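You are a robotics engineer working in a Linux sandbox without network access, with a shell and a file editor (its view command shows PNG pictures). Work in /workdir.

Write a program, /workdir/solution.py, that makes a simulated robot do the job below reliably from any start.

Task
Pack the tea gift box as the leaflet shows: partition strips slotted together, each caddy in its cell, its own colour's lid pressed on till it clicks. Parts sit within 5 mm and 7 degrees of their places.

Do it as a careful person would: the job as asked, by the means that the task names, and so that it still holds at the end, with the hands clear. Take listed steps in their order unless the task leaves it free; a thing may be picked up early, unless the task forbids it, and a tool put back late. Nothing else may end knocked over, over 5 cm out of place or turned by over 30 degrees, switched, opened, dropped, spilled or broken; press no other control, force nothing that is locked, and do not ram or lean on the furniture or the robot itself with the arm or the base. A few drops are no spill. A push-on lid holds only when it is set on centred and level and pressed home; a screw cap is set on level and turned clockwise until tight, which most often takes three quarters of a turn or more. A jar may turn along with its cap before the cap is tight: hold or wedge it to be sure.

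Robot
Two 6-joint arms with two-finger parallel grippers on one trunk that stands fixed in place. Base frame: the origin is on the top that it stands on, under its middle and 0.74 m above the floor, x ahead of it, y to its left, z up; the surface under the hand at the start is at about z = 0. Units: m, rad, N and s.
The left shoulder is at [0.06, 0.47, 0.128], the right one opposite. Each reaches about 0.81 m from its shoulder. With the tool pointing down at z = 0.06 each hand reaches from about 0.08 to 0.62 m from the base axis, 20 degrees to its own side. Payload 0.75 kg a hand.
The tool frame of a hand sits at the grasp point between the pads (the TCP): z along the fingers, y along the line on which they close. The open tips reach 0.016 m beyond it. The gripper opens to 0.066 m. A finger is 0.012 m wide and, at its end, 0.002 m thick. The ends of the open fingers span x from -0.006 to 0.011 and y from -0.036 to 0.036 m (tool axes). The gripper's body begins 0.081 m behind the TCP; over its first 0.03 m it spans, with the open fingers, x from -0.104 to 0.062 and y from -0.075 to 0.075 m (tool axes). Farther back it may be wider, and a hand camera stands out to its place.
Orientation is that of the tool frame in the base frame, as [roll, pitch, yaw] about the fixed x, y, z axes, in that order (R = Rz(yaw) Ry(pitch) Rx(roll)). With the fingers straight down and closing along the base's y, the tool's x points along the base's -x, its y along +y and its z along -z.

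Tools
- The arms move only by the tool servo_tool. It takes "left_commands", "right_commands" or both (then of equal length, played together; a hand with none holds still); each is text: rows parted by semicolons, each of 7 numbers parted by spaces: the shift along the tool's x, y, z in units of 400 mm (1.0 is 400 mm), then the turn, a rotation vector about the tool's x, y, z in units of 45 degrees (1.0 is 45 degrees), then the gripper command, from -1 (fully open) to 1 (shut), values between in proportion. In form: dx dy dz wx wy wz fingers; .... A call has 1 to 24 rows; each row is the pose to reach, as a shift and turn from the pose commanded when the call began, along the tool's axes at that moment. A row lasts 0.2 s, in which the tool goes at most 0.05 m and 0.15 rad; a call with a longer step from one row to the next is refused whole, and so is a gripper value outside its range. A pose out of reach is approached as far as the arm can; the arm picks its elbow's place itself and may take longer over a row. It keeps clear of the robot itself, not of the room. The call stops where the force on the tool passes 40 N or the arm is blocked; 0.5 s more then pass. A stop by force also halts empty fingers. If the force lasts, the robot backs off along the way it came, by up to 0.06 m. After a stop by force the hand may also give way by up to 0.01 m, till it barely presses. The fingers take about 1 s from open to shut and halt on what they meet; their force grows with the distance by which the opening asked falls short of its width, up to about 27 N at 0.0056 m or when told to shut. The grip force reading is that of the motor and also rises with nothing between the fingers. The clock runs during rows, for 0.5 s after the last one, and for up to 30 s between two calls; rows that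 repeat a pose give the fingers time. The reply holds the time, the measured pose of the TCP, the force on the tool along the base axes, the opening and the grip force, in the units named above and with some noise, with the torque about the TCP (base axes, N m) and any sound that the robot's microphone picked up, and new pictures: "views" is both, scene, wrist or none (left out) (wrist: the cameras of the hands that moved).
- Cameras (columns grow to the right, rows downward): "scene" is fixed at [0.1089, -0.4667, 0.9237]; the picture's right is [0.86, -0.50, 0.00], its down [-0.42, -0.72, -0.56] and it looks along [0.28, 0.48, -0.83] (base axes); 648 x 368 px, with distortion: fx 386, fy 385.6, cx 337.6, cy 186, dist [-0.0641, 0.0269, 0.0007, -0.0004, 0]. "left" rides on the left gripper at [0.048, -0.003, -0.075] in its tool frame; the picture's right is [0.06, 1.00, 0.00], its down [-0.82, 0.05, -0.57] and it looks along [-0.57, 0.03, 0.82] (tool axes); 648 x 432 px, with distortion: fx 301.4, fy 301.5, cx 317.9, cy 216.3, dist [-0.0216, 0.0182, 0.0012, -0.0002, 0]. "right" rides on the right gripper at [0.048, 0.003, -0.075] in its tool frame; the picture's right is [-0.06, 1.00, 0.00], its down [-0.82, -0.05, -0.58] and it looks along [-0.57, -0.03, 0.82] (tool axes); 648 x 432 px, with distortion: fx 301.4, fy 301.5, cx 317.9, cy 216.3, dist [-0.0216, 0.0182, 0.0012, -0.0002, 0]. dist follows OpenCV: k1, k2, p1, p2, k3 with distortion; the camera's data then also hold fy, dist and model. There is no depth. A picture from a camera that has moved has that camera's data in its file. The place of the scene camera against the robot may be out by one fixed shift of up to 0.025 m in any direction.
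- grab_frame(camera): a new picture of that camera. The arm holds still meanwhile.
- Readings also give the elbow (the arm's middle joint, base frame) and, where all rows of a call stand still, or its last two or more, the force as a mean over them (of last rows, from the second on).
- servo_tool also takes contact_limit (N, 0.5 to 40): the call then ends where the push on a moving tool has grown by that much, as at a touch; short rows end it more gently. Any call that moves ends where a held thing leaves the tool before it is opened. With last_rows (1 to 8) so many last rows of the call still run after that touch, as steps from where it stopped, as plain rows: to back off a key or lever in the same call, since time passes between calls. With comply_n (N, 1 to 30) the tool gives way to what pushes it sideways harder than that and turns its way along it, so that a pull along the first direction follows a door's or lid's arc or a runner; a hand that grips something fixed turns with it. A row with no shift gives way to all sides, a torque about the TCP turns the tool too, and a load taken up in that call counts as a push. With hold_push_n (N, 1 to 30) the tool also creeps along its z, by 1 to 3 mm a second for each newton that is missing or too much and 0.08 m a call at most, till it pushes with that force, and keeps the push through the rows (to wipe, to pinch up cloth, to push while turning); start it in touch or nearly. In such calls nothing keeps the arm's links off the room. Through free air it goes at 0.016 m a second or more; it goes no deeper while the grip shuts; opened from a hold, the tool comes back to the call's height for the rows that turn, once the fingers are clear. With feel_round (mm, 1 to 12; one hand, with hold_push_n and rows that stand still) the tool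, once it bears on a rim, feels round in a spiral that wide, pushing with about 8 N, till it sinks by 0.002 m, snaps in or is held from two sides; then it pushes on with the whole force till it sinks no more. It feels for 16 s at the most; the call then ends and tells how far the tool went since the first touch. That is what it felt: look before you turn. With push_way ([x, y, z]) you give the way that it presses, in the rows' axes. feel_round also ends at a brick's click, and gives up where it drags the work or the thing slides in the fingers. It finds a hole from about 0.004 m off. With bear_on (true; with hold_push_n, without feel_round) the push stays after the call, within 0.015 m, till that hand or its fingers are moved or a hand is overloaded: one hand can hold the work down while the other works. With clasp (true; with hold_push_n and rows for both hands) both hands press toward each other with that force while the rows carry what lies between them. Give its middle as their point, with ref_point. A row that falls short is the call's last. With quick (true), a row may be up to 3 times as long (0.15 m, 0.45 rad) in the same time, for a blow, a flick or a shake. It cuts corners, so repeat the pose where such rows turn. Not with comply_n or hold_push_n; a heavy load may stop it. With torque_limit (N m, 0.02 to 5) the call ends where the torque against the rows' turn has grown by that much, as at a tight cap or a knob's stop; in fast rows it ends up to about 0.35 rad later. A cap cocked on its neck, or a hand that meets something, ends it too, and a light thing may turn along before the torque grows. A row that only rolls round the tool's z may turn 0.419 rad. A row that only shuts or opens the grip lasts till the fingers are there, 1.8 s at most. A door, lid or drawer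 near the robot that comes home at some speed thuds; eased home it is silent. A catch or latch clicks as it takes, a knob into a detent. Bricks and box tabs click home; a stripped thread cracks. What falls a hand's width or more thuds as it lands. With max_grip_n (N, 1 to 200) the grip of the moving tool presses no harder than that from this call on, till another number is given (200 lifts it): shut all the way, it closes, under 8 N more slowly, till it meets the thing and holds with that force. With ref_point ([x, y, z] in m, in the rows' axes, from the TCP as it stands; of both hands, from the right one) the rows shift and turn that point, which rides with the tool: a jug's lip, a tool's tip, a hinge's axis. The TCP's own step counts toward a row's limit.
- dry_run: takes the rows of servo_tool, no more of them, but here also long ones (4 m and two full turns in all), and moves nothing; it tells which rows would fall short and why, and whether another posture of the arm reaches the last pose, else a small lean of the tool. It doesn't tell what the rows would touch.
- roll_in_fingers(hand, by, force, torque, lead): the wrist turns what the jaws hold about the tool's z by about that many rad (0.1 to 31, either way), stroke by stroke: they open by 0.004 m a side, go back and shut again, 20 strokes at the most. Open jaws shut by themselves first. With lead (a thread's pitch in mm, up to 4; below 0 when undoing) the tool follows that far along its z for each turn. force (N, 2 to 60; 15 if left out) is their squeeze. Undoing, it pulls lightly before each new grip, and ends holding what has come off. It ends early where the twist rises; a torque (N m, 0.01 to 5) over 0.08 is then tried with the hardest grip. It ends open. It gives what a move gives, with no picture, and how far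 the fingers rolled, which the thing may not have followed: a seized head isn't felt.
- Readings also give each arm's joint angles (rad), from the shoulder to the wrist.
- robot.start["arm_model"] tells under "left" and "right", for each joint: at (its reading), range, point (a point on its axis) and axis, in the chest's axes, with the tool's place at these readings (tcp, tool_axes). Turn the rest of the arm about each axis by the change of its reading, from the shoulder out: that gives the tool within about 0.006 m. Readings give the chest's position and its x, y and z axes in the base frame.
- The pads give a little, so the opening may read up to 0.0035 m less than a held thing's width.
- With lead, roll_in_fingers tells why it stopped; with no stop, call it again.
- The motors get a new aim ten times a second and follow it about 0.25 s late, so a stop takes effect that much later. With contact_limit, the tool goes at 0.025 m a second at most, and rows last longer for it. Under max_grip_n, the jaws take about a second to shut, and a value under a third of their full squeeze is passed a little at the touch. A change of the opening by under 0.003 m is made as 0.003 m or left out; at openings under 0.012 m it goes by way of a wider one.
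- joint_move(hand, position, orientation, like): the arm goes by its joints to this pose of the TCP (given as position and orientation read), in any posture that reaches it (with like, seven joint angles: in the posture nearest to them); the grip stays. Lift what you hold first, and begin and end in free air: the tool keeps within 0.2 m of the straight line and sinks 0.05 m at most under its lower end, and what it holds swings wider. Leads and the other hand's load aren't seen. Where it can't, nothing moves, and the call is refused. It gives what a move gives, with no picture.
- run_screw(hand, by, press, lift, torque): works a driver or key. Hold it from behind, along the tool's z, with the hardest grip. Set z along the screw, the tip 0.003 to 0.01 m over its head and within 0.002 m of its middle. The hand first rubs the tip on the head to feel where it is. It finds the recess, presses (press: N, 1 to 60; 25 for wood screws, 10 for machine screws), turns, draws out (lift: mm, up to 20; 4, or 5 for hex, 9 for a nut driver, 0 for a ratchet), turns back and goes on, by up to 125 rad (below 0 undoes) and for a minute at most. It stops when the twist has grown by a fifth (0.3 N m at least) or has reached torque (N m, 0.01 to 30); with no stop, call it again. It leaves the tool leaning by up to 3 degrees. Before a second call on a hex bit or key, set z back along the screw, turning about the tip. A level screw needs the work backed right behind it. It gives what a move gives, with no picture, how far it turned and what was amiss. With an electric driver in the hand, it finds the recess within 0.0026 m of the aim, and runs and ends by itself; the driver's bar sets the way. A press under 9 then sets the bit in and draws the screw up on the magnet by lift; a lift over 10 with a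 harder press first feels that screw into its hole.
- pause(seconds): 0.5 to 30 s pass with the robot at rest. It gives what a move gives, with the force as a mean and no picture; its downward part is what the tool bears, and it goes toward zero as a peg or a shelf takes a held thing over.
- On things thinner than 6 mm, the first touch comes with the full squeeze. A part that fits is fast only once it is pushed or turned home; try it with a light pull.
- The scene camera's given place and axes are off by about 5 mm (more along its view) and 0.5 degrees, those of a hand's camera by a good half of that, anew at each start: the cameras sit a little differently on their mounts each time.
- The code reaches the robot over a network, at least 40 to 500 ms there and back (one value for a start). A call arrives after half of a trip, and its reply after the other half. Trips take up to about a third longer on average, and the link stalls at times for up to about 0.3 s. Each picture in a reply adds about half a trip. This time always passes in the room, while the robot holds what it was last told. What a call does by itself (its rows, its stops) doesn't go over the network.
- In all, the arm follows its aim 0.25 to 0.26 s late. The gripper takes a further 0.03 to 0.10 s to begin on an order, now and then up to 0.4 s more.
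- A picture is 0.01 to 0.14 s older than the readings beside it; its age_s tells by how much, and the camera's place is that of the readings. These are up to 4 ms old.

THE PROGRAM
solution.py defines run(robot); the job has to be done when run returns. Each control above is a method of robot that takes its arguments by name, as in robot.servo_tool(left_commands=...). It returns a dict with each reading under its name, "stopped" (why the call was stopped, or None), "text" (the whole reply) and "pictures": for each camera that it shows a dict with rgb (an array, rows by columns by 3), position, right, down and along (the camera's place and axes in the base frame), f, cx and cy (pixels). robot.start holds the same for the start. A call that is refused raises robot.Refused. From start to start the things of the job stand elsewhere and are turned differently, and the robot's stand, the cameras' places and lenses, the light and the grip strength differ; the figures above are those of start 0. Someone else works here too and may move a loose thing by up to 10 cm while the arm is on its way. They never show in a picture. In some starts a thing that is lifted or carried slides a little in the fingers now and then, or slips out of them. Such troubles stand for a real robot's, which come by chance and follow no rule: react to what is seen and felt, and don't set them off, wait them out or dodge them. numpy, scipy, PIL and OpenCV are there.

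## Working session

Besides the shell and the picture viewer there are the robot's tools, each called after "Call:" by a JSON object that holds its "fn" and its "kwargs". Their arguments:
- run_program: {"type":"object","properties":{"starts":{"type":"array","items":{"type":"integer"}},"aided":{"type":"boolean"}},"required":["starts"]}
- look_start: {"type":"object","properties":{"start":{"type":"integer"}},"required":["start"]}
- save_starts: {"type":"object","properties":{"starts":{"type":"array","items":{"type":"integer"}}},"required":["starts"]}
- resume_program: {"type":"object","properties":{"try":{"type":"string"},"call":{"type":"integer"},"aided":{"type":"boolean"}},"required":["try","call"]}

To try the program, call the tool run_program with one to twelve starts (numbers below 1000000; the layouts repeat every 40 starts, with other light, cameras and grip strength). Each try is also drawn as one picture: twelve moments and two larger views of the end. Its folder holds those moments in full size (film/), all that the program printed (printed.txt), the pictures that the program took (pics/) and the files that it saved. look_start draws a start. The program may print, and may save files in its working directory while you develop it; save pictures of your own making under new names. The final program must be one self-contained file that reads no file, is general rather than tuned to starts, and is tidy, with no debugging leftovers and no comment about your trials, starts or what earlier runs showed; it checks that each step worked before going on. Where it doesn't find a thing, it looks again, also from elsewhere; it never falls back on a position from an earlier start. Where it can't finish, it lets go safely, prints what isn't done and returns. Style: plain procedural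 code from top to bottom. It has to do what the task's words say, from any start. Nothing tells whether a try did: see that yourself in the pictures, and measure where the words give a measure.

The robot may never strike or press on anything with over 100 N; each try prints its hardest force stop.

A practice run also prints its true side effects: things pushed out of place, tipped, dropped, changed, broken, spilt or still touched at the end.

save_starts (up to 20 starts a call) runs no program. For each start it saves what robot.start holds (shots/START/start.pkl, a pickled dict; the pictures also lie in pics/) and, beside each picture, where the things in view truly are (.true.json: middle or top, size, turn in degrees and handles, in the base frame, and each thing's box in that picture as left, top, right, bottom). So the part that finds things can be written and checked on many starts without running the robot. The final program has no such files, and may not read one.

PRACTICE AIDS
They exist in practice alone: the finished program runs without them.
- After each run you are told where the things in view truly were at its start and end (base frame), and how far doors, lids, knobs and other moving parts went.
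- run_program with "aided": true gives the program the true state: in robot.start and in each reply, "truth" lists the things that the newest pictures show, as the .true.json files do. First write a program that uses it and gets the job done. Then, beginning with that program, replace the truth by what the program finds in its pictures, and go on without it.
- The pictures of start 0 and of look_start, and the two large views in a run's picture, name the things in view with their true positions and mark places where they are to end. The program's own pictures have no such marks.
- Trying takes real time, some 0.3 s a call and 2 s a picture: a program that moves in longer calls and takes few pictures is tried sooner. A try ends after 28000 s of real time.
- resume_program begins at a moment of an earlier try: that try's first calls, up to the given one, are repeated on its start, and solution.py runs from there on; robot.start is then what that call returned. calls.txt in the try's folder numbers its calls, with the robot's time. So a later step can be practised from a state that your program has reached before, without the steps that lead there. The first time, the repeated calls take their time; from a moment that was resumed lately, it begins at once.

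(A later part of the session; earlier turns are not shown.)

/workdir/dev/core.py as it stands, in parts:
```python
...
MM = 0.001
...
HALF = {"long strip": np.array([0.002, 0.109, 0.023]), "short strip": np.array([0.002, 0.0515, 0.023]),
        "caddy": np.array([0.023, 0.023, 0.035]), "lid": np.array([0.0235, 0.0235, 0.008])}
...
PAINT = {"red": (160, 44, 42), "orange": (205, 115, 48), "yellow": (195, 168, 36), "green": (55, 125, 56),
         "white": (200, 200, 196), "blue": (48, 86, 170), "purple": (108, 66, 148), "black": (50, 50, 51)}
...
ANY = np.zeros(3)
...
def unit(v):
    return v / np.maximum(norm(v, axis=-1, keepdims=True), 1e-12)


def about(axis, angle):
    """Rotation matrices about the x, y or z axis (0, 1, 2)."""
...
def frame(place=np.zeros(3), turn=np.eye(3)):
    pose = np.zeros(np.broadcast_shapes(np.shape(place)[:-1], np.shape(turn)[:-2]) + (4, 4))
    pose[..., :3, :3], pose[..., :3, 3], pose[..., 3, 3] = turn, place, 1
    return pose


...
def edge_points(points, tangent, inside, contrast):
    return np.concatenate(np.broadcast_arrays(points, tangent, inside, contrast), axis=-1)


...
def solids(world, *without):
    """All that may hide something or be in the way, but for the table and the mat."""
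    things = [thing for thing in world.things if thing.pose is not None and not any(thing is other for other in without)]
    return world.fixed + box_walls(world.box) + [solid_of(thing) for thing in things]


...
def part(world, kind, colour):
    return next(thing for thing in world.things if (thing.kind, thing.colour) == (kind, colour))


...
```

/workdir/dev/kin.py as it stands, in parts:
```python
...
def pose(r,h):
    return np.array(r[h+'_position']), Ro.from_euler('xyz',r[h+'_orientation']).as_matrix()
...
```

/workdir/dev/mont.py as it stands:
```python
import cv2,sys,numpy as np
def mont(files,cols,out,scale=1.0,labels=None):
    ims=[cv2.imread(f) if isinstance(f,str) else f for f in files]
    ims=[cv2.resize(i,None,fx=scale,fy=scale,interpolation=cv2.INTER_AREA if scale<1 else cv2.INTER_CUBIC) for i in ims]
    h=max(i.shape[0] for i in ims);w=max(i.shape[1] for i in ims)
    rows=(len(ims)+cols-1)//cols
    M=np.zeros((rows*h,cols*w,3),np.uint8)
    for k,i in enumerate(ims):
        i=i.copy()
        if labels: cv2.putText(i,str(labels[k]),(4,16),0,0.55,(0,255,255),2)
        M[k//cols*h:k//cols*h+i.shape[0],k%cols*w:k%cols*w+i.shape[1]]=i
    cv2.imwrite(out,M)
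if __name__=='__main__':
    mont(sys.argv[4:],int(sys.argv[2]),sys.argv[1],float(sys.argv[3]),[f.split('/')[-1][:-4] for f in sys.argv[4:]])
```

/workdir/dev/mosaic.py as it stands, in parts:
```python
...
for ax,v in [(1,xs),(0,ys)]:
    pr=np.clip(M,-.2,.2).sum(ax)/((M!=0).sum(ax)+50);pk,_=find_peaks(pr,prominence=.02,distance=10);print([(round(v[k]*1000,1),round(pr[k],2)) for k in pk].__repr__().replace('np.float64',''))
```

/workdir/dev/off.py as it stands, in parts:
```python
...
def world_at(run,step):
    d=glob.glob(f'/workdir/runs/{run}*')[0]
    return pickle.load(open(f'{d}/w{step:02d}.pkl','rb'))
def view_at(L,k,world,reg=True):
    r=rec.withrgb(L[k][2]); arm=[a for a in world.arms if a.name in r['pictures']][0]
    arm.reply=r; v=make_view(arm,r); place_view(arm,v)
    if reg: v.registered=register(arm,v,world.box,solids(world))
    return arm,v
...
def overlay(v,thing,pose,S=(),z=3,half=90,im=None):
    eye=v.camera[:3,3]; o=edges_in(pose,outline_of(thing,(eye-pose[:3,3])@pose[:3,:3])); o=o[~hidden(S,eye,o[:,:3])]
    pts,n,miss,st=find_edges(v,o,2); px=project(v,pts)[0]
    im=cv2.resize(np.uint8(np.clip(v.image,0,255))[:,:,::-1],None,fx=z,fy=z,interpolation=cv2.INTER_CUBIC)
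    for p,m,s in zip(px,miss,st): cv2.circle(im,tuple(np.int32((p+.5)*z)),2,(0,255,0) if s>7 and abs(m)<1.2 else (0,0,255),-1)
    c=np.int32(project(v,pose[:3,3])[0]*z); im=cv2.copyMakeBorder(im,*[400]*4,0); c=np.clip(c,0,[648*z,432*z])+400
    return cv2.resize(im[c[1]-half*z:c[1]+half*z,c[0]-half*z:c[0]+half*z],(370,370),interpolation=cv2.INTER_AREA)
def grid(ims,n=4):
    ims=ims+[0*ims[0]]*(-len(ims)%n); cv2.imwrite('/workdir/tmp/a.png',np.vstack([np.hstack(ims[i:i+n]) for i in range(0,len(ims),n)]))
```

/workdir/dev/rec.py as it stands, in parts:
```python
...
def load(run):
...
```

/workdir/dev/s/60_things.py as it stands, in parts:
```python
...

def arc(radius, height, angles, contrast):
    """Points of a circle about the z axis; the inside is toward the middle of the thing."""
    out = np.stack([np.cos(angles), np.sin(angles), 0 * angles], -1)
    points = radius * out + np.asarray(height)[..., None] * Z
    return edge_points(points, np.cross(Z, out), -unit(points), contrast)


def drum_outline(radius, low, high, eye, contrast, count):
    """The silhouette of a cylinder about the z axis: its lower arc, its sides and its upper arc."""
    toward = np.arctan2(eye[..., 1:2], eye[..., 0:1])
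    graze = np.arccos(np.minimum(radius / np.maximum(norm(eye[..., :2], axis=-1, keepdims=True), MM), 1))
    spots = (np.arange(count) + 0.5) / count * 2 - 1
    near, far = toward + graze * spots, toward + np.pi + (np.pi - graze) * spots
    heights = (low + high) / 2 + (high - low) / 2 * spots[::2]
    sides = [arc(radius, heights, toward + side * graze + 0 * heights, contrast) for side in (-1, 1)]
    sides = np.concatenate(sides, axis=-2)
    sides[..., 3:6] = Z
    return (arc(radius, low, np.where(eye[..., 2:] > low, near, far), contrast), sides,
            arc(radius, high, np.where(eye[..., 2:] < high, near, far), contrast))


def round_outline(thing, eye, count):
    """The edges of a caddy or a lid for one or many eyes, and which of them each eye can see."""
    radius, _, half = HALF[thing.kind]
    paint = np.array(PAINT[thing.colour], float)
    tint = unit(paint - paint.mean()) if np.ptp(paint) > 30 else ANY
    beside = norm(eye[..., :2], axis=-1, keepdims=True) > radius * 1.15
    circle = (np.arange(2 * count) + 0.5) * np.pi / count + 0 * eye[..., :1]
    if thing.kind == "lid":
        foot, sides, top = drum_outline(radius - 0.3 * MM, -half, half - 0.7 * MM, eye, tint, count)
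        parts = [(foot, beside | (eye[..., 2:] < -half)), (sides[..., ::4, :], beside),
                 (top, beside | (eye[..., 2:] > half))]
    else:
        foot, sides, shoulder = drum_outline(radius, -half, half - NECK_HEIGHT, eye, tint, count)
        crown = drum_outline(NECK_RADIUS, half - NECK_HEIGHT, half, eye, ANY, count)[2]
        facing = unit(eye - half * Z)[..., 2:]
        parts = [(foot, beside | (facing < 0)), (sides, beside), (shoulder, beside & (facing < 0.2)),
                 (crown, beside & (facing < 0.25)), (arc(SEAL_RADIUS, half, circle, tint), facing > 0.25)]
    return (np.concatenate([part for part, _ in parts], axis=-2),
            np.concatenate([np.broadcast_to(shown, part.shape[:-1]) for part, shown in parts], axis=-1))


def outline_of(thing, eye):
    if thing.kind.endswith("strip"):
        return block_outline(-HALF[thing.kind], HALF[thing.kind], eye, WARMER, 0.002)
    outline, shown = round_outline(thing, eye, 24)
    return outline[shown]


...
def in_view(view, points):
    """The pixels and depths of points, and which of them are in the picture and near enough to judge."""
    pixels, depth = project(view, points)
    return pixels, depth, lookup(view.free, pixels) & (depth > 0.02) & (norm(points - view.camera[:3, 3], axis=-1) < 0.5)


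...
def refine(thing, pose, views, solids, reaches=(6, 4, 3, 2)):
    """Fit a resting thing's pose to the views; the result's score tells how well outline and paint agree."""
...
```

```bash
cd /workdir/dev; cat x_dev.py build.py rec.py off.py st.py lg.py t_ly.py pics.py; ls; ls /workdir /workdir/runs 2>/dev/null | head -80
```

```text
import sys, pickle, json, os, time as _t
sys.path.insert(0,'/workdir/dev'); import rec
np.set_printoptions(linewidth=200,suppress=True,precision=1)
LOG=[None,None]
def note(*a):
    if LOG[0] is None: LOG[0]=open('log.txt','w')
    print(f"[{LOG[1].n if LOG[1] else 0}]",*[f"{x:.3g}" if isinstance(x,float) else x for x in a],file=LOG[0],flush=True)
def describe(p):
    h,pi,r=Rotation.from_matrix(p[:3,:3]@np.diag([-1.,1,-1])).as_euler('ZYX',degrees=True)
    return f"({p[0,3]*1e3:.0f},{p[1,3]*1e3:.0f},{p[2,3]*1e3:.0f} h{h:.0f} l{-pi:.0f} r{r:.0f})"
def save_world(world,k,n):
    arms=world.arms; keep=[(a.robot,a.reply) for a in arms]
    for a in arms: a.robot=None; a.reply={x:y for x,y in a.reply.items() if x!='pictures'}
    pickle.dump((world,n),open(f'w{k:02d}.pkl','wb'))
    for a,(r,p) in zip(arms,keep): a.robot=r; a.reply=p
def run(robot):
    cfg=json.load(open('/workdir/dev/cfg.json'))
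    robot=rec.Rec(robot); LOG[1]=robot
    if robot.start['time']>0:
        world,robot.n=pickle.load(open(cfg['resume'],'rb'))
        for a in world.arms: a.robot=robot
        first=int(cfg['resume'][-6:-4])
    else:
        world=make_world(robot); survey(world); first=0
    for k,thing in enumerate(steps_of(world)):
        if k<first or k in cfg.get('skip',[]): continue
        save_world(world,k,robot.n)
        if k>=cfg.get('last',99): break
        note('STEP',k,thing.kind,thing.colour,'t',max(a.reply['time'] for a in world.arms),'cpu',_t.process_time())
        bring(world,thing)
    save_world(world,20,robot.n); note('DONE','t',max(a.reply['time'] for a in world.arms),'cpu',_t.process_time())
    for a in world.arms: travel(world,a,stand_pose(a,REST_STAND))
import glob,sys
def src(): return ''.join(open(f).read() for f in sorted(glob.glob('/workdir/dev/s/*.py')))
if __name__=='__main__':
    s=src(); open('/workdir/dev/core.py','w').write(s)
    if len(sys.argv)>1:
        for f in sys.argv[1:]:
            if f!='final': s+='\n\n'+open(f'/workdir/dev/{f}.py').read()
        open('/workdir/solution.py','w').write(s.rstrip()+'\n')
import pickle,traceback
class Rec:
    def __init__(s,robot):
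        s.r=robot; s.Refused=robot.Refused; s.start=robot.start; s.f=open('rec.pkl','wb'); s.n=0; s.dump('start',{},robot.start)
    def dump(s,name,kw,r):
        r=dict(r)
        if r.get('pictures'): r['pictures']={k:{a:b for a,b in v.items() if a!='rgb'} for k,v in r['pictures'].items()}
        pickle.dump((name,kw,r),s.f); s.f.flush()
    def __getattr__(s,name):
        def f(**kw):
            r=getattr(s.r,name)(**kw); s.n+=1; s.dump(name,kw,r); return r
        return f
def load(run):
    import glob,cv2,json,numpy as np
    d=glob.glob(f'/workdir/runs/{run}*')[0] if '/' not in run else run
    f=open(d+'/rec.pkl','rb'); L=[]
    while True:
        try: L.append(pickle.load(f))
        except Exception: break
    files={c:sorted(glob.glob(d+f'/pics/*_{c}.png')) for c in ('left','right','scene')}
    for k,(n,kw,r) in enumerate(L):
        for c,p in (r.get('pictures') or {}).items():
            if files[c]: p['file']=files[c].pop(0)
    return L
def withrgb(r):
    import cv2
    r=dict(r)
    if r.get('pictures'): r['pictures']={c:{**p,'rgb':cv2.imread(p['file'])[:,:,::-1].copy()} for c,p in r['pictures'].items() if 'file' in p}
    return r
import pickle,rec,sys,types,glob,numpy as np,cv2
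import core; from core import *
core.note=lambda *a:None
np.set_printoptions(linewidth=200,suppress=True,precision=2)
def world_at(run,step):
    d=glob.glob(f'/workdir/runs/{run}*')[0]
    return pickle.load(open(f'{d}/w{step:02d}.pkl','rb'))
def view_at(L,k,world,reg=True):
    r=rec.withrgb(L[k][2]); arm=[a for a in world.arms if a.name in r['pictures']][0]
    arm.reply=r; v=make_view(arm,r); place_view(arm,v)
    if reg: v.registered=register(arm,v,world.box,solids(world))
    return arm,v
def rectify(v,z,xr,yr,s=6000,pose=np.eye(4)):
    x,y=np.meshgrid(np.arange(xr[1],xr[0],-1/s),np.arange(yr[1],yr[0],-1/s),indexing='ij')
    P=np.stack([x,y,0*x+z],-1)@pose[:3,:3].T+pose[:3,3]
    return np.uint8(np.clip(sample(v.image,project(v,P)[0]),0,255))[:,:,::-1].copy(),lambda a,b:(int((yr[1]-b)*s),int((xr[1]-a)*s))
def overlay(v,thing,pose,S=(),z=3,half=90,im=None):
    eye=v.camera[:3,3]; o=edges_in(pose,outline_of(thing,(eye-pose[:3,3])@pose[:3,:3])); o=o[~hidden(S,eye,o[:,:3])]
    pts,n,miss,st=find_edges(v,o,2); px=project(v,pts)[0]
    im=cv2.resize(np.uint8(np.clip(v.image,0,255))[:,:,::-1],None,fx=z,fy=z,interpolation=cv2.INTER_CUBIC)
    for p,m,s in zip(px,miss,st): cv2.circle(im,tuple(np.int32((p+.5)*z)),2,(0,255,0) if s>7 and abs(m)<1.2 else (0,0,255),-1)
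    c=np.int32(project(v,pose[:3,3])[0]*z); im=cv2.copyMakeBorder(im,*[400]*4,0); c=np.clip(c,0,[648*z,432*z])+400
    return cv2.resize(im[c[1]-half*z:c[1]+half*z,c[0]-half*z:c[0]+half*z],(370,370),interpolation=cv2.INTER_AREA)
def grid(ims,n=4):
    ims=ims+[0*ims[0]]*(-len(ims)%n); cv2.imwrite('/workdir/tmp/a.png',np.vstack([np.hstack(ims[i:i+n]) for i in range(0,len(ims),n)]))
import sys,glob,re
for d in sorted(glob.glob(f'/workdir/runs/{sys.argv[1]}_start*'),key=lambda d:int(d.split('start')[-1])):
    try: T=open(d+'/log.txt').read().split('\n')
    except Exception: continue
    ev=[];cur=''
    for l in T:
        m=re.match(r'\[(\d+)\] (\w+) ?(.*)',l)
        if not m: continue
        k,w,rest=m.groups()
        if w=='STEP': p=rest.split(); cur=p[0]+':'+(p[1][0]+p[2][:3])
        elif w=='TROUBLE': ev.append(f'{cur}@{k} {rest[:28]}')
        elif w=='JAM': ev.append(f'{cur}@{k} J{float(rest):.0f}')
        elif w=='STOP': ev.append(f'{cur}@{k} STOP'+(' left' if 'left the' in rest else ' force' if 'force' in rest else ' reach' if 'reach' in rest else rest[:50]))
        elif w in('moved','gone','SLID','FIX'): ev.append(f'{cur}@{k} {w} {rest[:14]}')
        elif w=='DONE': ev.append(f'DONE {k} {rest}')
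    ev=[e for i,e in enumerate(ev) if not i or re.sub(r'@\d+','',e)!=re.sub(r'@\d+','',ev[i-1])]
    print(d.split('/')[-1],'|',' | '.join(ev), '' if ev and ev[-1].startswith('DONE') else '| LAST '+cur)
import sys,re,glob
d=glob.glob(f'/workdir/runs/{sys.argv[1]}')[0]
for l in open(d+'/log.txt'):
    m=re.match(r'\[(\d+)\] (\w+)',l)
    if m and int(sys.argv[2])<=int(m.group(1))<=int(sys.argv[3]) and m.group(2) not in ('GRIP','box')+tuple(sys.argv[4:]): print(re.sub(' +',' ',l.rstrip())[:170])
from off import *
ims=[]
for run,st,col,ks in (('020_start4',12,'white',(424,429,430)),('020_start7',15,'black',(441,)),('020_start5',5,'orange',None)):
    L=rec.load(run); w,n=world_at(run,st); t=part(w,'caddy',col)
    ks=ks or [k for k in range(n+1,n+6) if L[k][2].get('pictures')][:2]
    for k in ks:
        while not L[k][2].get('pictures'): k+=1
        arm,v=view_at(L,k,w)
        for p in (t.pose,t.pose@frame(turn=about(0,np.pi))):
            f=refine(t,p,[v],solids(w,t),(14,9,6,4,3,2)); print(run,k,f.count,round(f.share,2),round(f.score,2),f.pose[:3,3]*1e3)
            ims.append(overlay(v,t,f.pose,solids(w,t),half=110))
grid(ims)
import sys,glob,cv2
from mont import mont
d=glob.glob(f'/workdir/runs/{sys.argv[1]}*')[0]
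import rec
L=rec.load(d); off=int(sys.argv[2]); lo,hi=int(sys.argv[3]),int(sys.argv[4]); F=[];N=[]
for k,(n,kw,r) in enumerate(L):
    if lo<=k+off<=hi and k:
        for c,p in (r.get('pictures') or {}).items():
            if 'file' in p: F.append(p['file']);N.append(f'{k+off} {c[0]}')
sc=float(sys.argv[5]) if len(sys.argv)>5 else (1 if len(F)<=6 else .62)
mont(F,min(len(F),3 if sc>.7 else 4),'/workdir/tmp/a.png',sc,N); print(len(F))
__pycache__
ba.py
build.py
cam.py
cfg.json
core.py
errm.py
fing.py
fing2.py
kin.py
lg.py
mont.py
mosaic.py
mv.py
off.py
pics.py
plot.py
rec.py
s
s_v17
st.py
summ.py
t_body.py
t_cal.py
t_cov.py
t_dim.py
t_f.py
t_h.py
t_hold.py
t_lag.py
t_lag2.py
t_leaf.py
t_load.py
t_ly.py
t_n.py
t_plan.py
t_search.py
t_stiff.py
t_tr.py
viz.py
x_dev.py
x_dry.py
x_fing.py
x_move.py
x_press.py
x_ramp.py
x_survey.py
/workdir:
dev
pics
runs
shots
solution.py
start0
tmp

/workdir/runs:
002_start1
004_start0
005_start10
006_start10
007_start10
008_start10
009_start0
009_start4
009_start7
010_start1
010_start2
011_start1
011_start2
012_start0
012_start1
012_start11
012_start2
012_start3
012_start4
012_start5
012_start7
013_start0
014_start0
015_start0
016_start0
017_start0
017_start1
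017_start5
018_start0
019_start0
020_start0
020_start2
020_start3
020_start4
020_start5
020_start7
021_start0
```

View /workdir/start0/pics/000_scene.png

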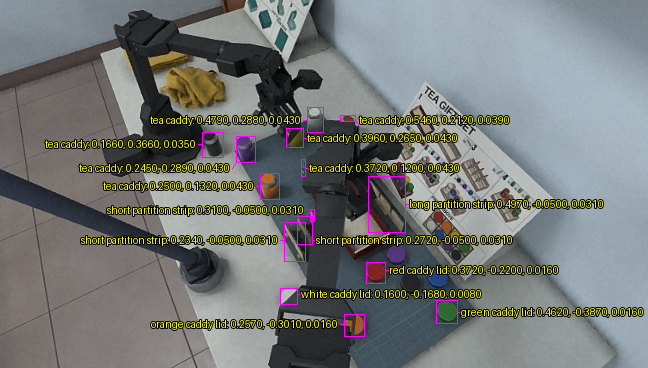

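```bash
cd /workdir/dev; python st.py 020; ls /workdir/shots | head -50; cat /workdir/shots/4/*scene*.true.json 2>/dev/null | head -60; ls /workdir/shots/4 /workdir/shots/4/*; cat t_plan.py t_search.py
```

```text
020_start0 | 7:cgre@267 STOP left | 7:cgre@267 it slipped out of the finger | 16:lwhi@637 it is not where it was | 16:lwhi@665 it was not found | 16:lwhi@702 no hand can take it there | LAST 16:lwhi
020_start2 | 5:cora@150 the way is not free | LAST 5:cora
020_start3 | 10:lyel@322 STOP reach | 10:lyel@331 the fingers met something | 10:lyel@337 STOP reach | 10:lyel@346 the fingers met something | 10:lyel@352 STOP reach | 10:lyel@361 the fingers met something | 10:lyel@367 STOP reach | 10:lyel@376 the fingers met something | LAST 10:lyel
020_start4 | 4:cred@132 it is not where it was | 4:cred@138 moved caddy orange 0 | 12:cwhi@424 gone caddy blue 0.0 | 12:cwhi@424 something has been moved | 16:lwhi@611 it is not where it was | 16:lwhi@647 the fingers missed it | 16:lwhi@649 no hand can take it there | LAST 16:lwhi
020_start5 | 4:cred@117 it is not where it was | 10:lyel@351 it is not where it was | 10:lyel@378 it was not found | LAST 10:lyel
020_start7 | 15:cbla@440 STOP reach | 15:cbla@448 the fingers met something | 15:cbla@459 STOP reach | 15:cbla@467 the fingers met something | 15:cbla@478 STOP reach | 15:cbla@486 the fingers met something | 15:cbla@497 STOP reach | 15:cbla@505 the fingers met something | LAST 15:cbla
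0
1
10
11
12
13
14
15
16
17
18
19
2
20
21
22
23
24
25
26
27
28
29
3
30
31
32
33
34
35
36
37
38
39
4
5
6
7
8
9
/workdir/shots/4/start.pkl

/workdir/shots/4:
pics
start.pkl

/workdir/shots/4/pics:
000_left.json
000_left.png
000_left.true.json
000_right.json
000_right.png
000_right.true.json
000_scene.json
000_scene.png
000_scene.true.json
from t_dim import *
import sys
def describe(p):
    h,pi,r=Rotation.from_matrix(p[:3,:3]@np.diag([-1.,1,-1])).as_euler('ZYX',degrees=True)
    return f"({p[0,3]*1e3:.0f},{p[1,3]*1e3:.0f},{p[2,3]*1e3:.0f} h{h:.0f} l{-pi:.0f} r{r:.0f})"
for s in sys.argv[1:]:
    f=f'/workdir/tmp/world{s}.pkl'
    if not os.path.exists(f):
        o,T=survey(f'/workdir/runs/012_start{s}'); rb=Dummy(); rb.start=o['left'][0].reply
        world=make_world(rb); world.arms=[o[h][0] for h in o]; Vs=o['left'][1]+o['right'][1]
        left, right = (arm.errors[13:16] * [1, 1, 0] for arm in world.arms)
        world.layout, sure, leaflet = read_leaflet(Vs)
        world.fixed += [leaflet, (frame(left), np.array([0.1, 0.1, 0.02]), True), (frame(right), np.array([0.1, 0.1, 0.02]), True),(frame((left + right) / 2 - SHOULDER["left"][0] * X), np.array([0.05, 0.05, 0.6]), True)]
        locate([t for t in world.things if t.pose is None],Vs,solids(world))
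        for a in world.arms: a.robot=None
        pickle.dump(world,open(f,'wb'))
    world=pickle.load(open(f,'rb')); print('start',s,world.arms[0].errors[13:16]*1000)
    for thing,goal,entry in steps_of(world):
        out=f'{thing.kind} {thing.colour}:'; t=time.time()
        for _ in range(5):
            try: arm,g,stop,final=plan_move(world,thing,goal)
            except Trouble as e: out+=' FAIL'; break
            out+=f' {arm.name[0]}{describe(thing.pose@g)}>{describe(stop@g)}'
            thing.pose=stop
            if final: break
        print(out,f'{time.time()-t:.1f}s')
from t_dim import *
import sys
def draw(V,things):
    im=np.uint8(V.image[...,::-1]).copy()
    for th in things:
        if th.pose is None: continue
        ol=edges_in(th.pose,outline_of(th,apply(inv(th.pose),V.camera[None,:3,3])[0])); p,d=project(V,ol[:,:3])
        for q in p[(d>.02)&(abs(p).max(1)<2000)]: cv2.circle(im,tuple(np.int32(q*16)),11,(255,0,255) if th.colour=='green' else (0,255,0),-1,cv2.LINE_AA,4)
    return im
if __name__=='__main__':
  for s in sys.argv[1:]:
    o,T=survey(f'/workdir/runs/012_start{s}'); Th=things_of(T); Vs=o['left'][1]+o['right'][1]
    t=time.time(); lay,sc,leaf=read_leaflet(Vs); print(s,''.join(c[0] for c in lay),round(sc,2),leaf[0][1,3].round(3),f'{time.time()-t:.1f}s')
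    sol=box_walls()+[leaf]+[(frame([x,0,.031]),HALF[k],False) for k in HOLDERS for x in HOLDERS[k]]+[(frame(o[h][0].errors[13:16]*[1,1,0]),np.array([.09,.09,.02]),True) for h in o]
    F=[Record(kind=kind,colour=c) for kind in ('caddy','lid') for c in PAINT]
    t=time.time(); locate(F,Vs,sol); line_=[f'{time.time()-t:.1f}s']
    for th in F:
        if th.pose is None: line_.append(th.colour+' none'); continue
        tr=[x for x in Th if x.kind==th.kind and x.colour==th.colour]
        line_.append(f"{th.colour[:3]} {th.score:.2f} t{np.degrees(np.arccos(th.pose[2,2])):.0f}"+(f"/{tr[0].t['tilt']} e{norm(tr[0].pose[:3,3]-th.pose[:3,3])*1000:.1f}" if tr else ''))
    print('|'.join(line_),flush=True)
    mont([draw(Vs[k],F) for k in (5,9,11,18,22,24)],3,f'/workdir/tmp/s{s}.png')
```

```bash
cd /workdir/dev; python build.py; cat > t_pr.py <<'E'
from off import *
ims=[]
for run,st,col,ks in (('020_start4',12,'white',(429,430)),('020_start7',15,'black',(441,450)),('020_start5',5,'orange',None)):
    L=rec.load(run); w,n=world_at(run,st); t=part(w,'caddy',col)
    ks=ks or [k for k in range(n+1,n+6) if L[k][2].get('pictures')][:2]
    for k in ks:
        while not L[k][2].get('pictures'): k+=1
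        arm,v=view_at(L,k,w)
        ims.append(cv2.resize(np.uint8(np.clip(v.image,0,255))[:,:,::-1][100:400,130:510],None,fx=1.4,fy=1.4,interpolation=cv2.INTER_CUBIC))
grid(ims,3)
E
python t_pr.py
```

```text
(no output)
```

View /workdir/tmp/a.png

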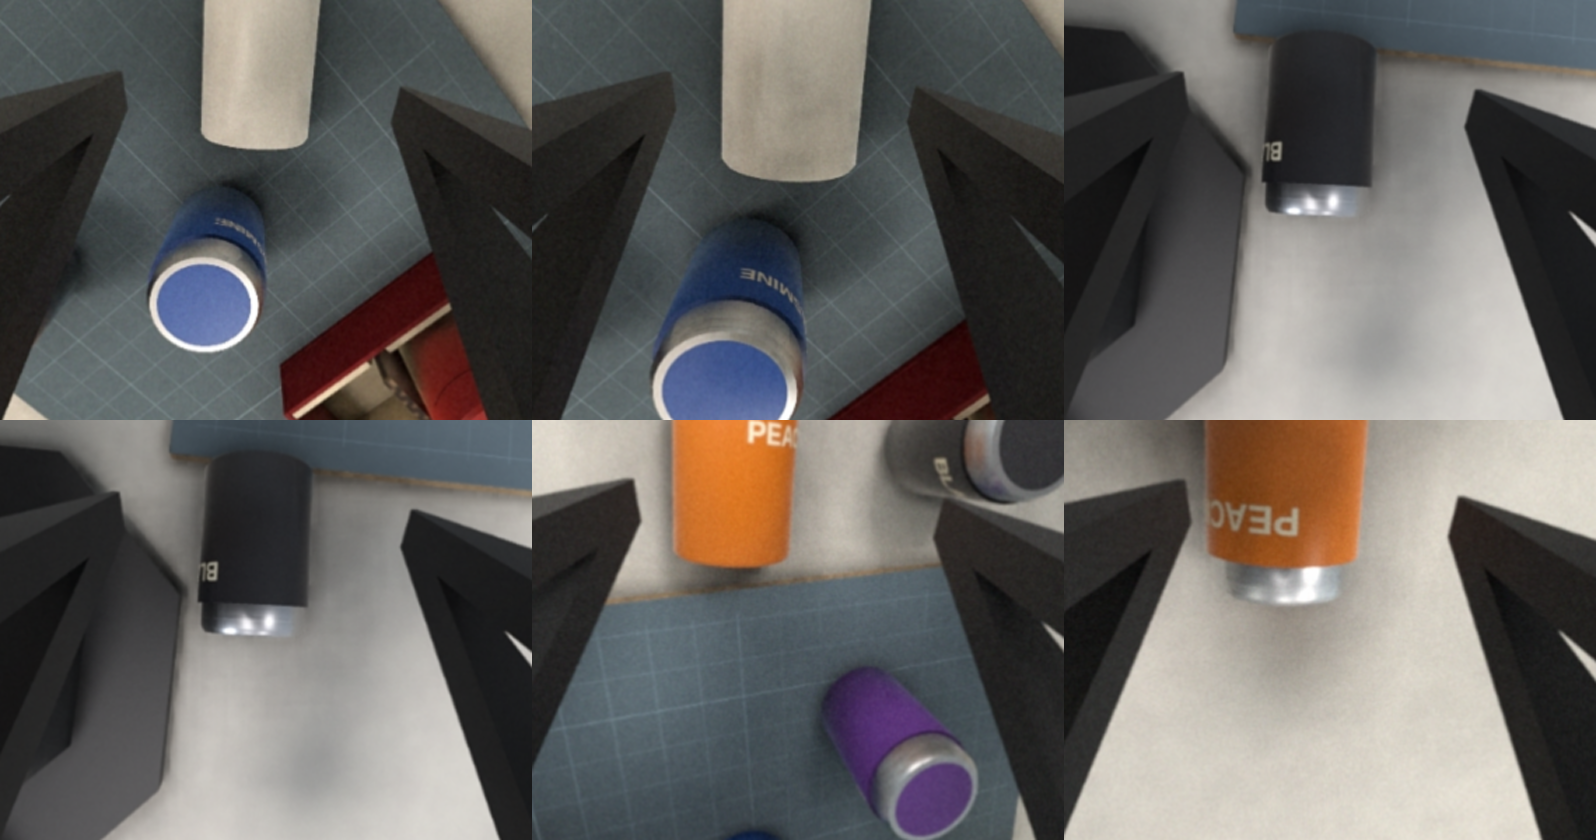

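```bash
cd /workdir/dev; cat t_dim.py | head -50; python - <<'E'
import rec,json
L=rec.load('020_start4')
for k,(n,kw,r) in enumerate(L[:60]):
    for t in r.get('truth') or []:
        if 'caddy' in str(t.get('name','')) and t.get('tilt',0)>45: print(k,t); raise SystemExit
E
```

```text
from t_load import *
import core
C=list(PAINT)
def things_of(T):
    out=[];k=0
    for t in T:
        if t['name']=='tea caddy': kind,col='caddy',C[k%8];k+=1
        elif 'lid' in t['name']: kind,col='lid',t['name'].split()[0]
        else: continue
        out.append(Record(kind=kind,colour=col,pose=frame(t['p']),t=t))
    return out
if __name__=='__main__':
  S={}
  for s in (0,1,2,3,4,5,7,11):
    o,T=survey(f'/workdir/runs/012_start{s}'); Th=things_of(T)
    for th in Th:
        if th.t['tilt']>0: continue
        Vs=o['left' if th.kind=='caddy' else 'right'][1]; sol=box_walls()+[solid_of(x) for x in Th if x is not th]
        f=align(Vs,lambda e:outline_of(th,e),th.pose,loosely(.005,.1),[6,4,3,2],sol)
        cols=[];mats=[]
        for V in Vs:
            eye=V.camera[:3,3]; e=apply(inv(f.pose),eye[None])[0]
            half=HALF[th.kind][2]; ang=np.arange(24)*np.pi/12
            tests={'top':arc(core.SEAL_RADIUS,half,ang,(lambda p:unit(p-p.mean()) if np.ptp(p)>30 else ANY)(np.array(PAINT[th.colour],float))),'neck':drum_outline(NECK_RADIUS,0,half,e,ANY,12)[2],'side':drum_outline(.023,-half,half-.01,e,ANY,12)[1],'foot':drum_outline(.023,-half,half-.01,e,ANY,12)[0]} if th.kind=='caddy' else dict(zip(['lfoot','lside','ltop'],drum_outline(.0233,-half,half-.0004,e,ANY,12)))
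            for k,ol in tests.items():
                ol=edges_in(th.pose,ol); ol=ol[~hidden(sol,eye,ol[:,:3])]
                P,n,m,st=find_edges(V,ol,4); S.setdefault(k,[]).extend((m*project(V,P)[1]/301*1000)[st>15])
            p=apply(f.pose,np.array([[0,0,half]])); px,d=project(V,p)
            if lookup(V.free,px)[0] and not hidden(sol,eye,p)[0]:
                g=grid_lines(eye)[:,:3]+[.01,.01,0]; gp,_=project(V,g); ok=lookup(V.free,gp)
                if ok.sum()>50: cols.append(lookup(V.image,px)[0]); mats.append(np.median(lookup(V.image,gp[ok]),0))
        if cols and th.colour in('white','black'):
          d=gap(f.pose,th.pose); print(s,th.kind,th.colour,(d[:3]*1000).round(1),(d[3:5]/DEG).round(1),f.count,round(f.share,2),np.median(cols,0).round(),np.median(mats,0).round(),np.round(np.array(cols).mean(1)/np.array(mats).mean(1),1))
  for k,v in S.items(): print(k,len(v),np.percentile(v,[25,50,75]))
0 {'name': 'tea caddy', 'centre': [0.582, 0.258, 0.023], 'size': [0.046, 0.046, 0.07], 'yaw': 90.0, 'tilt': 90, 'foot_top_z': [-0.01, 0.055]}
```

```bash
cd /workdir/dev; free -g | head -2; df -h /workdir | tail -1; python - <<'E'
import re
p='s/60_things.py'; s=open(p).read()
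a=s.index('def arc('); b=s.index('def outline_of(')
new='''def arc(radius, height, angles, contrast):
    """Points of a circle about the z axis; the inside is toward the middle of the thing."""
    out = np.stack([np.cos(angles), np.sin(angles), 0 * angles], -1)
    points = radius * out + np.asarray(height)[..., None] * Z
    return edge_points(points, np.cross(Z, out), -unit(points), contrast)


def graze_angles(radius, eye):
    """The direction of the eye from the z axis, and how far round a cylinder it sees each way."""
    return (np.arctan2(eye[..., 1:2], eye[..., 0:1]),
            np.arccos(np.minimum(radius / np.maximum(norm(eye[..., :2], axis=-1, keepdims=True), MM), 1)))


def rim_outline(radius, height, rounding, eye, contrast, count, near=None):
    """The arc of a cylinder's rounded end that belongs to its silhouette, or else the near one."""
    toward, graze = graze_angles(radius, eye)
    spots, end = (np.arange(count) + 0.5) / count * 2 - 1, np.sign(height)
    near = (eye[..., 2:] - height) * end < 0 if near is None else near
    outline = arc(radius - rounding, height - end * rounding,
                  np.where(near, toward + graze * spots, toward + np.pi + (np.pi - graze) * spots), contrast)
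    out = unit(np.cross(outline[..., 3:6], outline[..., :3] - eye[..., None, :]))
    outline[..., :3] -= rounding * out * np.sign((out * outline[..., 6:9]).sum(-1, keepdims=True))
    return outline


def side_outline(radius, low, high, eye, contrast, count):
    toward, graze = graze_angles(radius, eye)
    heights = np.linspace(low, high, count + 2)[1:-1]
    sides = np.concatenate([arc(radius, heights, toward + side * graze + 0 * heights, contrast) for side in (-1, 1)], -2)
    sides[..., 3:6] = Z
    return sides


def round_outline(thing, eye, count):
    """The edges of a caddy or a lid for one or many eyes, and which of them each eye can see."""
    radius, _, half = HALF[thing.kind]
    paint = np.array(PAINT[thing.colour], float)
    tint = unit(paint - paint.mean()) if np.ptp(paint) > 30 else ANY
    beside = norm(eye[..., :2], axis=-1, keepdims=True) > radius * 1.15
    if thing.kind == "lid":
        parts = [(rim_outline(radius + SH['lr'], -half, SH['lf'], eye, tint, count), beside | (eye[..., 2:] < -half)),
                 (side_outline(radius + SH['lr'], -half, half, eye, tint, count // 6), beside),
                 (rim_outline(radius + SH['lr'], half, SH['lt'], eye, tint, count), beside | (eye[..., 2:] > half))]
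    else:
        shoulder, facing = half - SH['nh'], unit(eye - half * Z)[..., 2:]
        circle = (np.arange(2 * count) + 0.5) * np.pi / count + 0 * eye[..., :1]
        parts = [(rim_outline(radius + SH['r'], -half, SH['f'], eye, tint, count), beside | (facing < 0)),
                 (side_outline(radius + SH['r'], -half, shoulder, eye, tint, count // 2), beside),
                 (rim_outline(radius + SH['r'], shoulder, SH['s'], eye, tint, count, True), beside & (eye[..., 2:] < shoulder + 0.02)),
                 (rim_outline(SH['nr'], half, SH['c'], eye, ANY, count), beside & (facing < 0.25) & (facing > -0.5)),
                 (arc(SH['seal'], half, circle, tint), facing > 0.25)]
    return (np.concatenate([part for part, _ in parts], axis=-2),
            np.concatenate([np.broadcast_to(shown, part.shape[:-1]) for part, shown in parts], axis=-1))


SH = dict(lr=-0.0003, lf=0.0003, lt=0.0012, nh=0.010, r=0.0, f=0.0018, s=0.0003, nr=0.020, c=0.002, seal=0.0169)


'''
open(p,'w').write(s[:a]+new+s[b:])
E
python build.py; cat > t_shape.py <<'E'
from off import *
import re,copy
def dataset(runs):
    D=[]
    for run in runs:
        L=rec.load(run); d=glob.glob(f'/workdir/runs/{run}')[0]
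        w,n=world_at(run,0); V=[view_at(L,k,w)[1] for k in range(1,n+1) if L[k][2].get('pictures')]
        for t in w.things[4:]:
            if t.pose is not None: D.append((run,0,t,t.pose,[v for v in V if norm(v.camera[:3,3]-t.pose[:3,3])<.4],solids(w,t)))
        log=open(d+'/log.txt').read()
        for m in re.finditer(r'\[(\d+)\] STEP (\d+) (caddy|lid) (\w+)(.*?)\] GRIP',log,re.S):
            ks=[int(x) for x in re.findall(r'\[(\d+)\] sight',m.group(5))][-2:]
            if 'TROUBLE' in m.group(5) or 'STEP' in m.group(5): continue
            w,n=world_at(run,int(m.group(2))); t=part(w,m.group(3),m.group(4))
            for k in ks: D.append((run,k,t,t.pose,[view_at(L,k,w)[1]],solids(w,t)))
    return D
if __name__=='__main__':
    D=dataset(['020_start4','020_start5','020_start7','020_start0'])
    G={'stand':[x for x in D if x[2].kind=='caddy' and x[3][2,2]>.9],'lie':[x for x in D if x[2].kind=='caddy' and x[3][2,2]<.5 and x[2].colour not in('white','black')],'lid':[x for x in D if x[2].kind=='lid' and x[3][2,2]>.9]}
    print({k:len(v) for k,v in G.items()})
    def ev(g):
        out=[]
        for near in (0,1):
            out.append(np.mean([refine(t,p,V,S,(6,4,2,2)).share for run,k,t,p,V,S in G[g] if (k>0)==near]))
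        return np.array(out)*100
    for key,vals,gs in (('f',[0,1,2,3,4],['stand','lie']),('c',[0,1,2,3],['lie']),('nh',[9,10,11,12],['lie']),('nr',[19.5,20,20.5],['lie']),('r',[-.4,-.2,0,.2],['stand','lie']),('s',[0,1],['lie']),('lt',[0,1,2,3],['lid']),('lf',[0,1,2],['lid']),('lr',[-.6,-.3,0,.3],['lid'])):
        best=(-1,None)
        for v in vals:
            core.SH[key]=v*MM; r=[ev(g) for g in gs]; print(key,v,r,flush=True); best=max(best,(np.sum(r),v))
        core.SH[key]=best[1]*MM
E
time python t_shape.py
```

```text
               total        used        free      shared  buff/cache   available
Mem:               3           0           3           0           0           3
/dev/vda        252G  2.8G   79G   4% /
{'stand': 74, 'lie': 3, 'lid': 66}
f 0 [array([81.82, 90.75]), array([59.18, 44.27])]
f 1 [array([83.7 , 90.68]), array([58.43, 44.27])]
f 2 [array([84.4 , 90.62]), array([58.31, 44.27])]
f 3 [array([84.57, 90.55]), array([59.48, 44.27])]
f 4 [array([84.72, 90.51]), array([58.02, 44.27])]
c 0 [array([64.24, 45.31])]
c 1 [array([61.63, 44.27])]
c 2 [array([59.48, 44.27])]
c 3 [array([55.1 , 43.75])]
nh 9 [array([63.77, 46.88])]
nh 10 [array([64.24, 45.31])]
nh 11 [array([69.28, 46.88])]
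nh 12 [array([69.59, 45.83])]
nr 19.5 [array([67.71, 44.79])]
nr 20 [array([69.28, 46.88])]
nr 20.5 [array([70.22, 48.96])]
r -0.4 [array([83.64, 90.48]), array([69.91, 46.88])]
r -0.2 [array([84.6 , 90.76]), array([69.91, 48.44])]
r 0 [array([84.64, 90.53]), array([70.22, 48.96])]
r 0.2 [array([84.28, 90.25]), array([69.06, 45.31])]
s 0 [array([70.  , 48.44])]
s 1 [array([69.59, 46.35])]
lt 0 [array([91.36, 98.27])]
lt 1 [array([91.71, 98.69])]
lt 2 [array([91.69, 98.  ])]
lt 3 [array([90.99, 83.56])]
lf 0 [array([91.57, 98.32])]
lf 1 [array([91.79, 98.74])]
lf 2 [array([91.26, 98.21])]
lr -0.6 [array([89.87, 91.96])]
lr -0.3 [array([91.79, 98.74])]
lr 0 [array([90.18, 97.9 ])]
lr 0.3 [array([84.74, 89.29])]
real	1m17.857s
user	1m17.323s
sys	0m0.820s
```

```bash
cd /workdir/dev; sed -i "s/^SH = dict.*/SH = dict(lr=-0.0003, lf=0.001, lt=0.001, nh=0.010, r=0.0, f=0.0025, s=0.0003, nr=0.020, c=0.001, seal=0.0169)/" s/60_things.py; python build.py; cat > t_ly.py <<'E'
from off import *
ims=[]
for run,st,col,ks in (('020_start7',15,'black',(441,)),('020_start5',5,'orange',None)):
    L=rec.load(run); w,n=world_at(run,st); t=part(w,'caddy',col)
    ks=ks or [k for k in range(n+1,n+6) if L[k][2].get('pictures')][:2]
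    for k in ks:
        while not L[k][2].get('pictures'): k+=1
        arm,v=view_at(L,k,w)
        for p in (t.pose,t.pose@frame(turn=about(0,np.pi))):
            f=refine(t,p,[v],solids(w,t),(14,9,6,4,3,2)); print(run,k,v.registered,f.count,round(f.share,2),round(f.score,2),f.pose[:3,3]*1e3,f.pose[:3,2])
            ims.append(cv2.resize(overlay(v,t,f.pose,solids(w,t),half=85),(520,520)))
grid(ims,3)
E
sed -i 's/(370,370),interpolation/(OS,OS),interpolation/; s/^np.set_print/OS=520\nnp.set_print/' off.py; python t_ly.py
```

```text
020_start7 452 True 96 0.56 0.46 [-225.85  336.66   22.18] [-1.   -0.05  0.01]
020_start7 452 True 96 0.56 0.49 [-225.35  335.89   22.76] [ 1.    0.03 -0.  ]
020_start5 151 True 96 0.49 0.42 [-236.54  201.91   22.74] [ 0.99 -0.11 -0.  ]
020_start5 151 True 96 0.67 0.58 [-236.68  202.03   22.2 ] [-0.99  0.1   0.01]
020_start5 153 False 96 0.41 0.35 [-236.01  201.27   22.8 ] [ 0.99 -0.1   0.  ]
020_start5 153 False 96 0.7 0.6 [-236.66  201.3    22.55] [-0.99  0.11  0.  ]
```

View /workdir/tmp/a.png

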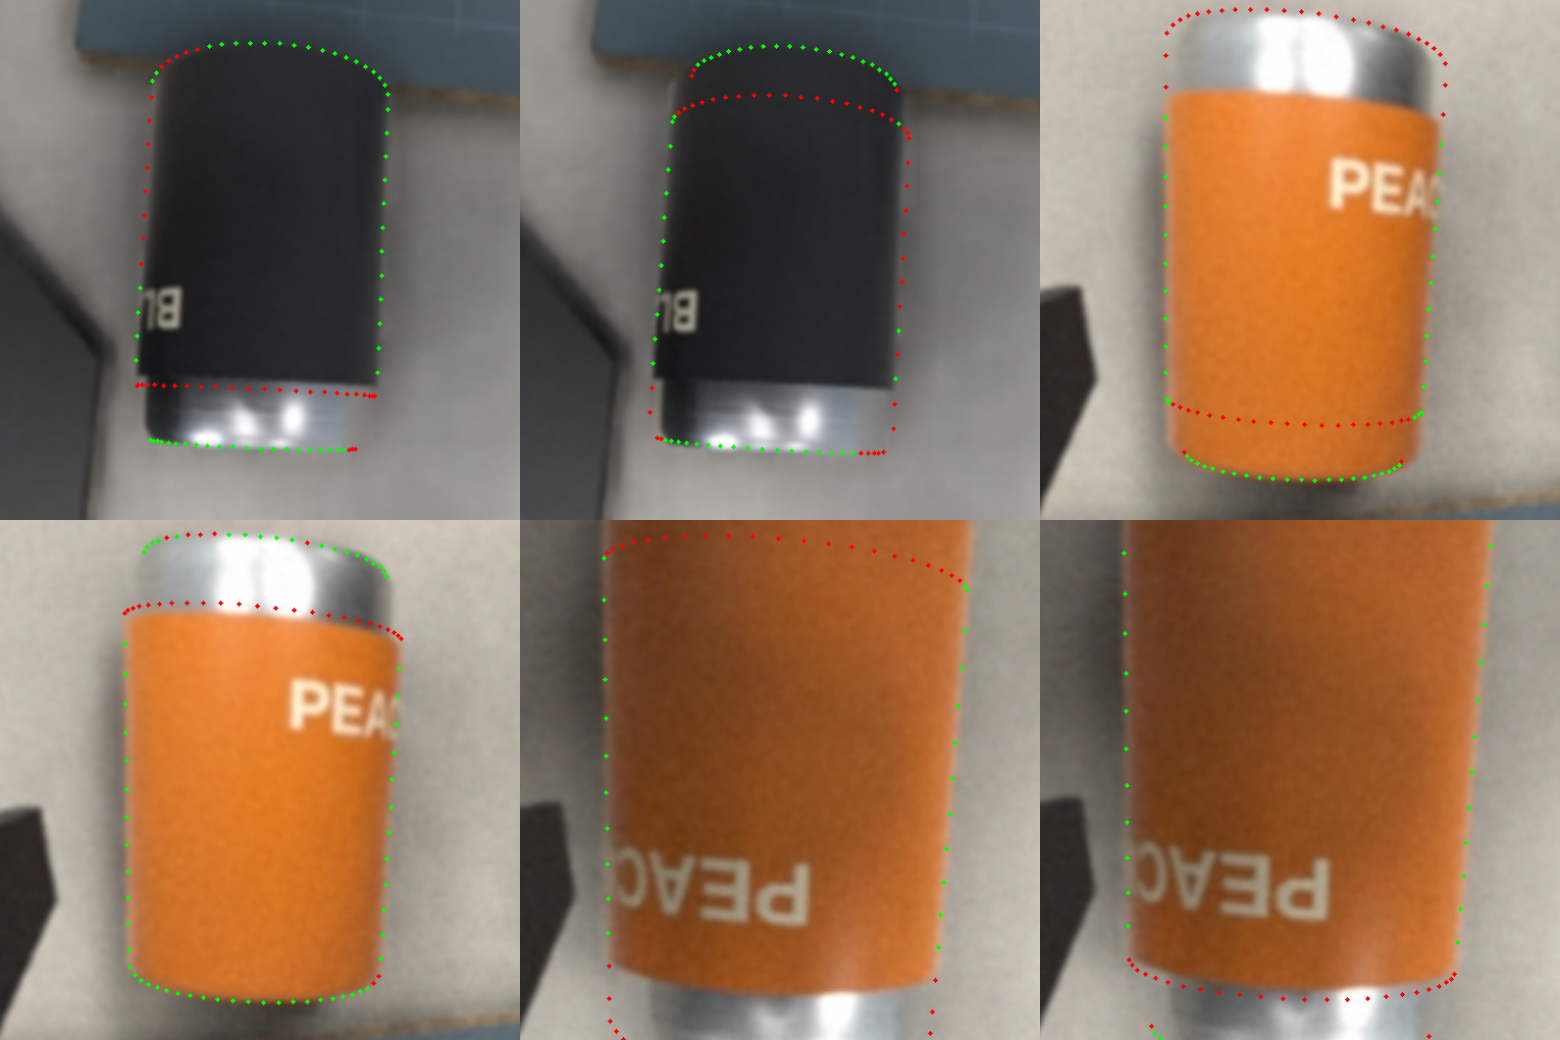

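```bash
cd /workdir/dev; sed -i "s/nh=0.010, r=0.0, f=0.0025/nh=0.0115, r=-0.0001, f=0.002/" s/60_things.py; python build.py; python t_ly.py; cat > t_dir.py <<'E'
from off import *
import re,off
off.OS=260
ims=[]
for d in sorted(glob.glob('/workdir/runs/020_start*')+glob.glob('/workdir/runs/017_start*')):
    run=d.split('/')[-1]
    try: w,n=world_at(run,0)
    except Exception as e: print(run,e); continue
    L=rec.load(run)
    ly=[t for t in w.things[4:] if t.pose is not None and abs(t.pose[2,2])<.5]
    if not ly: continue
    V=[view_at(L,k,w)[1] for k in range(1,n+1) if L[k][2].get('pictures')]
    for t in ly:
        F=[refine(t,p,V,solids(w,t)) for p in (t.pose,t.pose@frame(turn=about(0,np.pi)))]
        one=[[refine(t,f.pose,[v],solids(w,t),(9,6,4,3,2)) for f in F] for v in V if in_view(v,t.pose[:3,3])[2] and norm(v.camera[:3,3]-t.pose[:3,3])<.4]
        print(run,t.colour,[(f.count,round(f.share,2),round(f.score,2)) for f in F],[(round(a.score,2),round(b.score,2)) for a,b in one])
        f=max(F,key=lambda f:f.score); v=min([v for v in V if in_view(v,t.pose[:3,3])[2]],key=lambda v:norm(v.camera[:3,3]-t.pose[:3,3]))
        ims.append(overlay(v,t,f.pose,solids(w,t),half=60))
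grid(ims,6)
E
python t_dir.py | sed 's/np.float64//g; s/np.int64//g'
```

```text
020_start7 452 True 96 0.83 0.67 [-225.86  336.62   22.04] [-1.   -0.05  0.01]
020_start7 452 True 96 0.58 0.5 [-225.34  336.03   22.73] [ 1.    0.02 -0.  ]
020_start5 151 True 96 0.48 0.41 [-236.55  201.89   22.76] [ 0.99 -0.11  0.  ]
020_start5 151 True 96 0.93 0.8 [-237.06  202.01   22.31] [-0.99  0.1   0.  ]
020_start5 153 False 96 0.42 0.36 [-236.06  201.3    23.02] [ 0.99 -0.1   0.  ]
020_start5 153 False 96 0.89 0.77 [-236.83  201.36   22.77] [-0.99  0.11  0.  ]
017_start5 orange [(416, (0.59), (0.57)), (368, (0.87), (0.84))] [((0.65), (0.66)), ((0.51), (0.81)), ((0.51), (0.72)), ((0.53), (0.66))]
017_start5 white [(455, (0.92), (0.89)), (507, (0.64), (0.62))] [((0.85), (0.71)), ((0.78), (0.51)), ((0.82), (0.52))]
020_start2 orange [(350, (0.93), (0.9)), (427, (0.62), (0.6))] [((0.59), (0.67)), ((0.84), (0.41)), ((0.82), (0.61)), ((0.8), (0.59))]
020_start4 white [(526, (0.95), (0.92)), (602, (0.69), (0.68))] [((0.86), (0.7)), ((0.83), (0.71))]
020_start5 orange [(414, (0.59), (0.57)), (368, (0.86), (0.83))] [((0.67), (0.67)), ((0.49), (0.7)), ((0.57), (0.75)), ((0.57), (0.64))]
020_start5 white [(455, (0.95), (0.92)), (510, (0.66), (0.65))] [((0.84), (0.69)), ((0.8), (0.48)), ((0.82), (0.58))]
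020_start7 black [(345, (0.8), (0.77)), (382, (0.53), (0.51))] [((0.57), (0.62)), ((0.67), (0.5)), ((0.68), (0.51))]
```

```bash
cd /workdir/dev; python lg.py 020_start4 28 75 hover | head -30; python pics.py 020_start4 0 30 76 0.62
```

```text
[32] long strip 1868 0.779 [-1.3 -0. -0.5 -0. -3.6 -0.1]
[32] short strip 1478 0.659 [-0.1 0.1 -0.1 -0. 0.1 -0. ]
[32] short strip 1406 0.783 [-0.1 0.3 -0.2 -0. -0.2 -0. ]
[32] short strip 1304 0.681 [-0.1 0.2 0.1 -0. -0. 0.1]
[32] found [('cred', 0.86), ('corange', 0.76), ('cyellow', 0.74), ('cgreen', 0.57), ('cwhite', 0.78), ('cblue', 0.68), ('cpurple', 0.7), ('cblack', 0.71), ('lred', 0.9), 
[32] STEP 0 long strip card t 85 cpu 14.2
[32] plan long strip card left True (94,28,57 h-92 l25 r4) (-0,28,62 h-90 l25 r0)
[45] down [ 1.1 -1.2 4.3 -0.6 -0.6 -0.1] -1.3 [2.8 0.1 2.1]
[46] width 0.0029 28.9
[49] put True [-0.4 0.1 0.1 0. -0. 0. ]
[57] down [ 0.2 -0.5 0.4 0.2 0.3 -0.1] 4.8 [-0.4 0.6 -0.7]
[60] STEP 1 short strip card t 137 cpu 14.7
[60] plan short strip card left True (-90,22,58 h-90 l15 r-0) (-22,-0,62 h-0 l15 r-0)
[68] down [-0.1 0.8 0.3 0.2 0.1 -0.1] 1.7 [ 0.9 1.1 -1.4]
[69] width 0.0029 28.3
[72] put True [ 0. -0.3 0.2 -0. -0. -0. ]
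9
```

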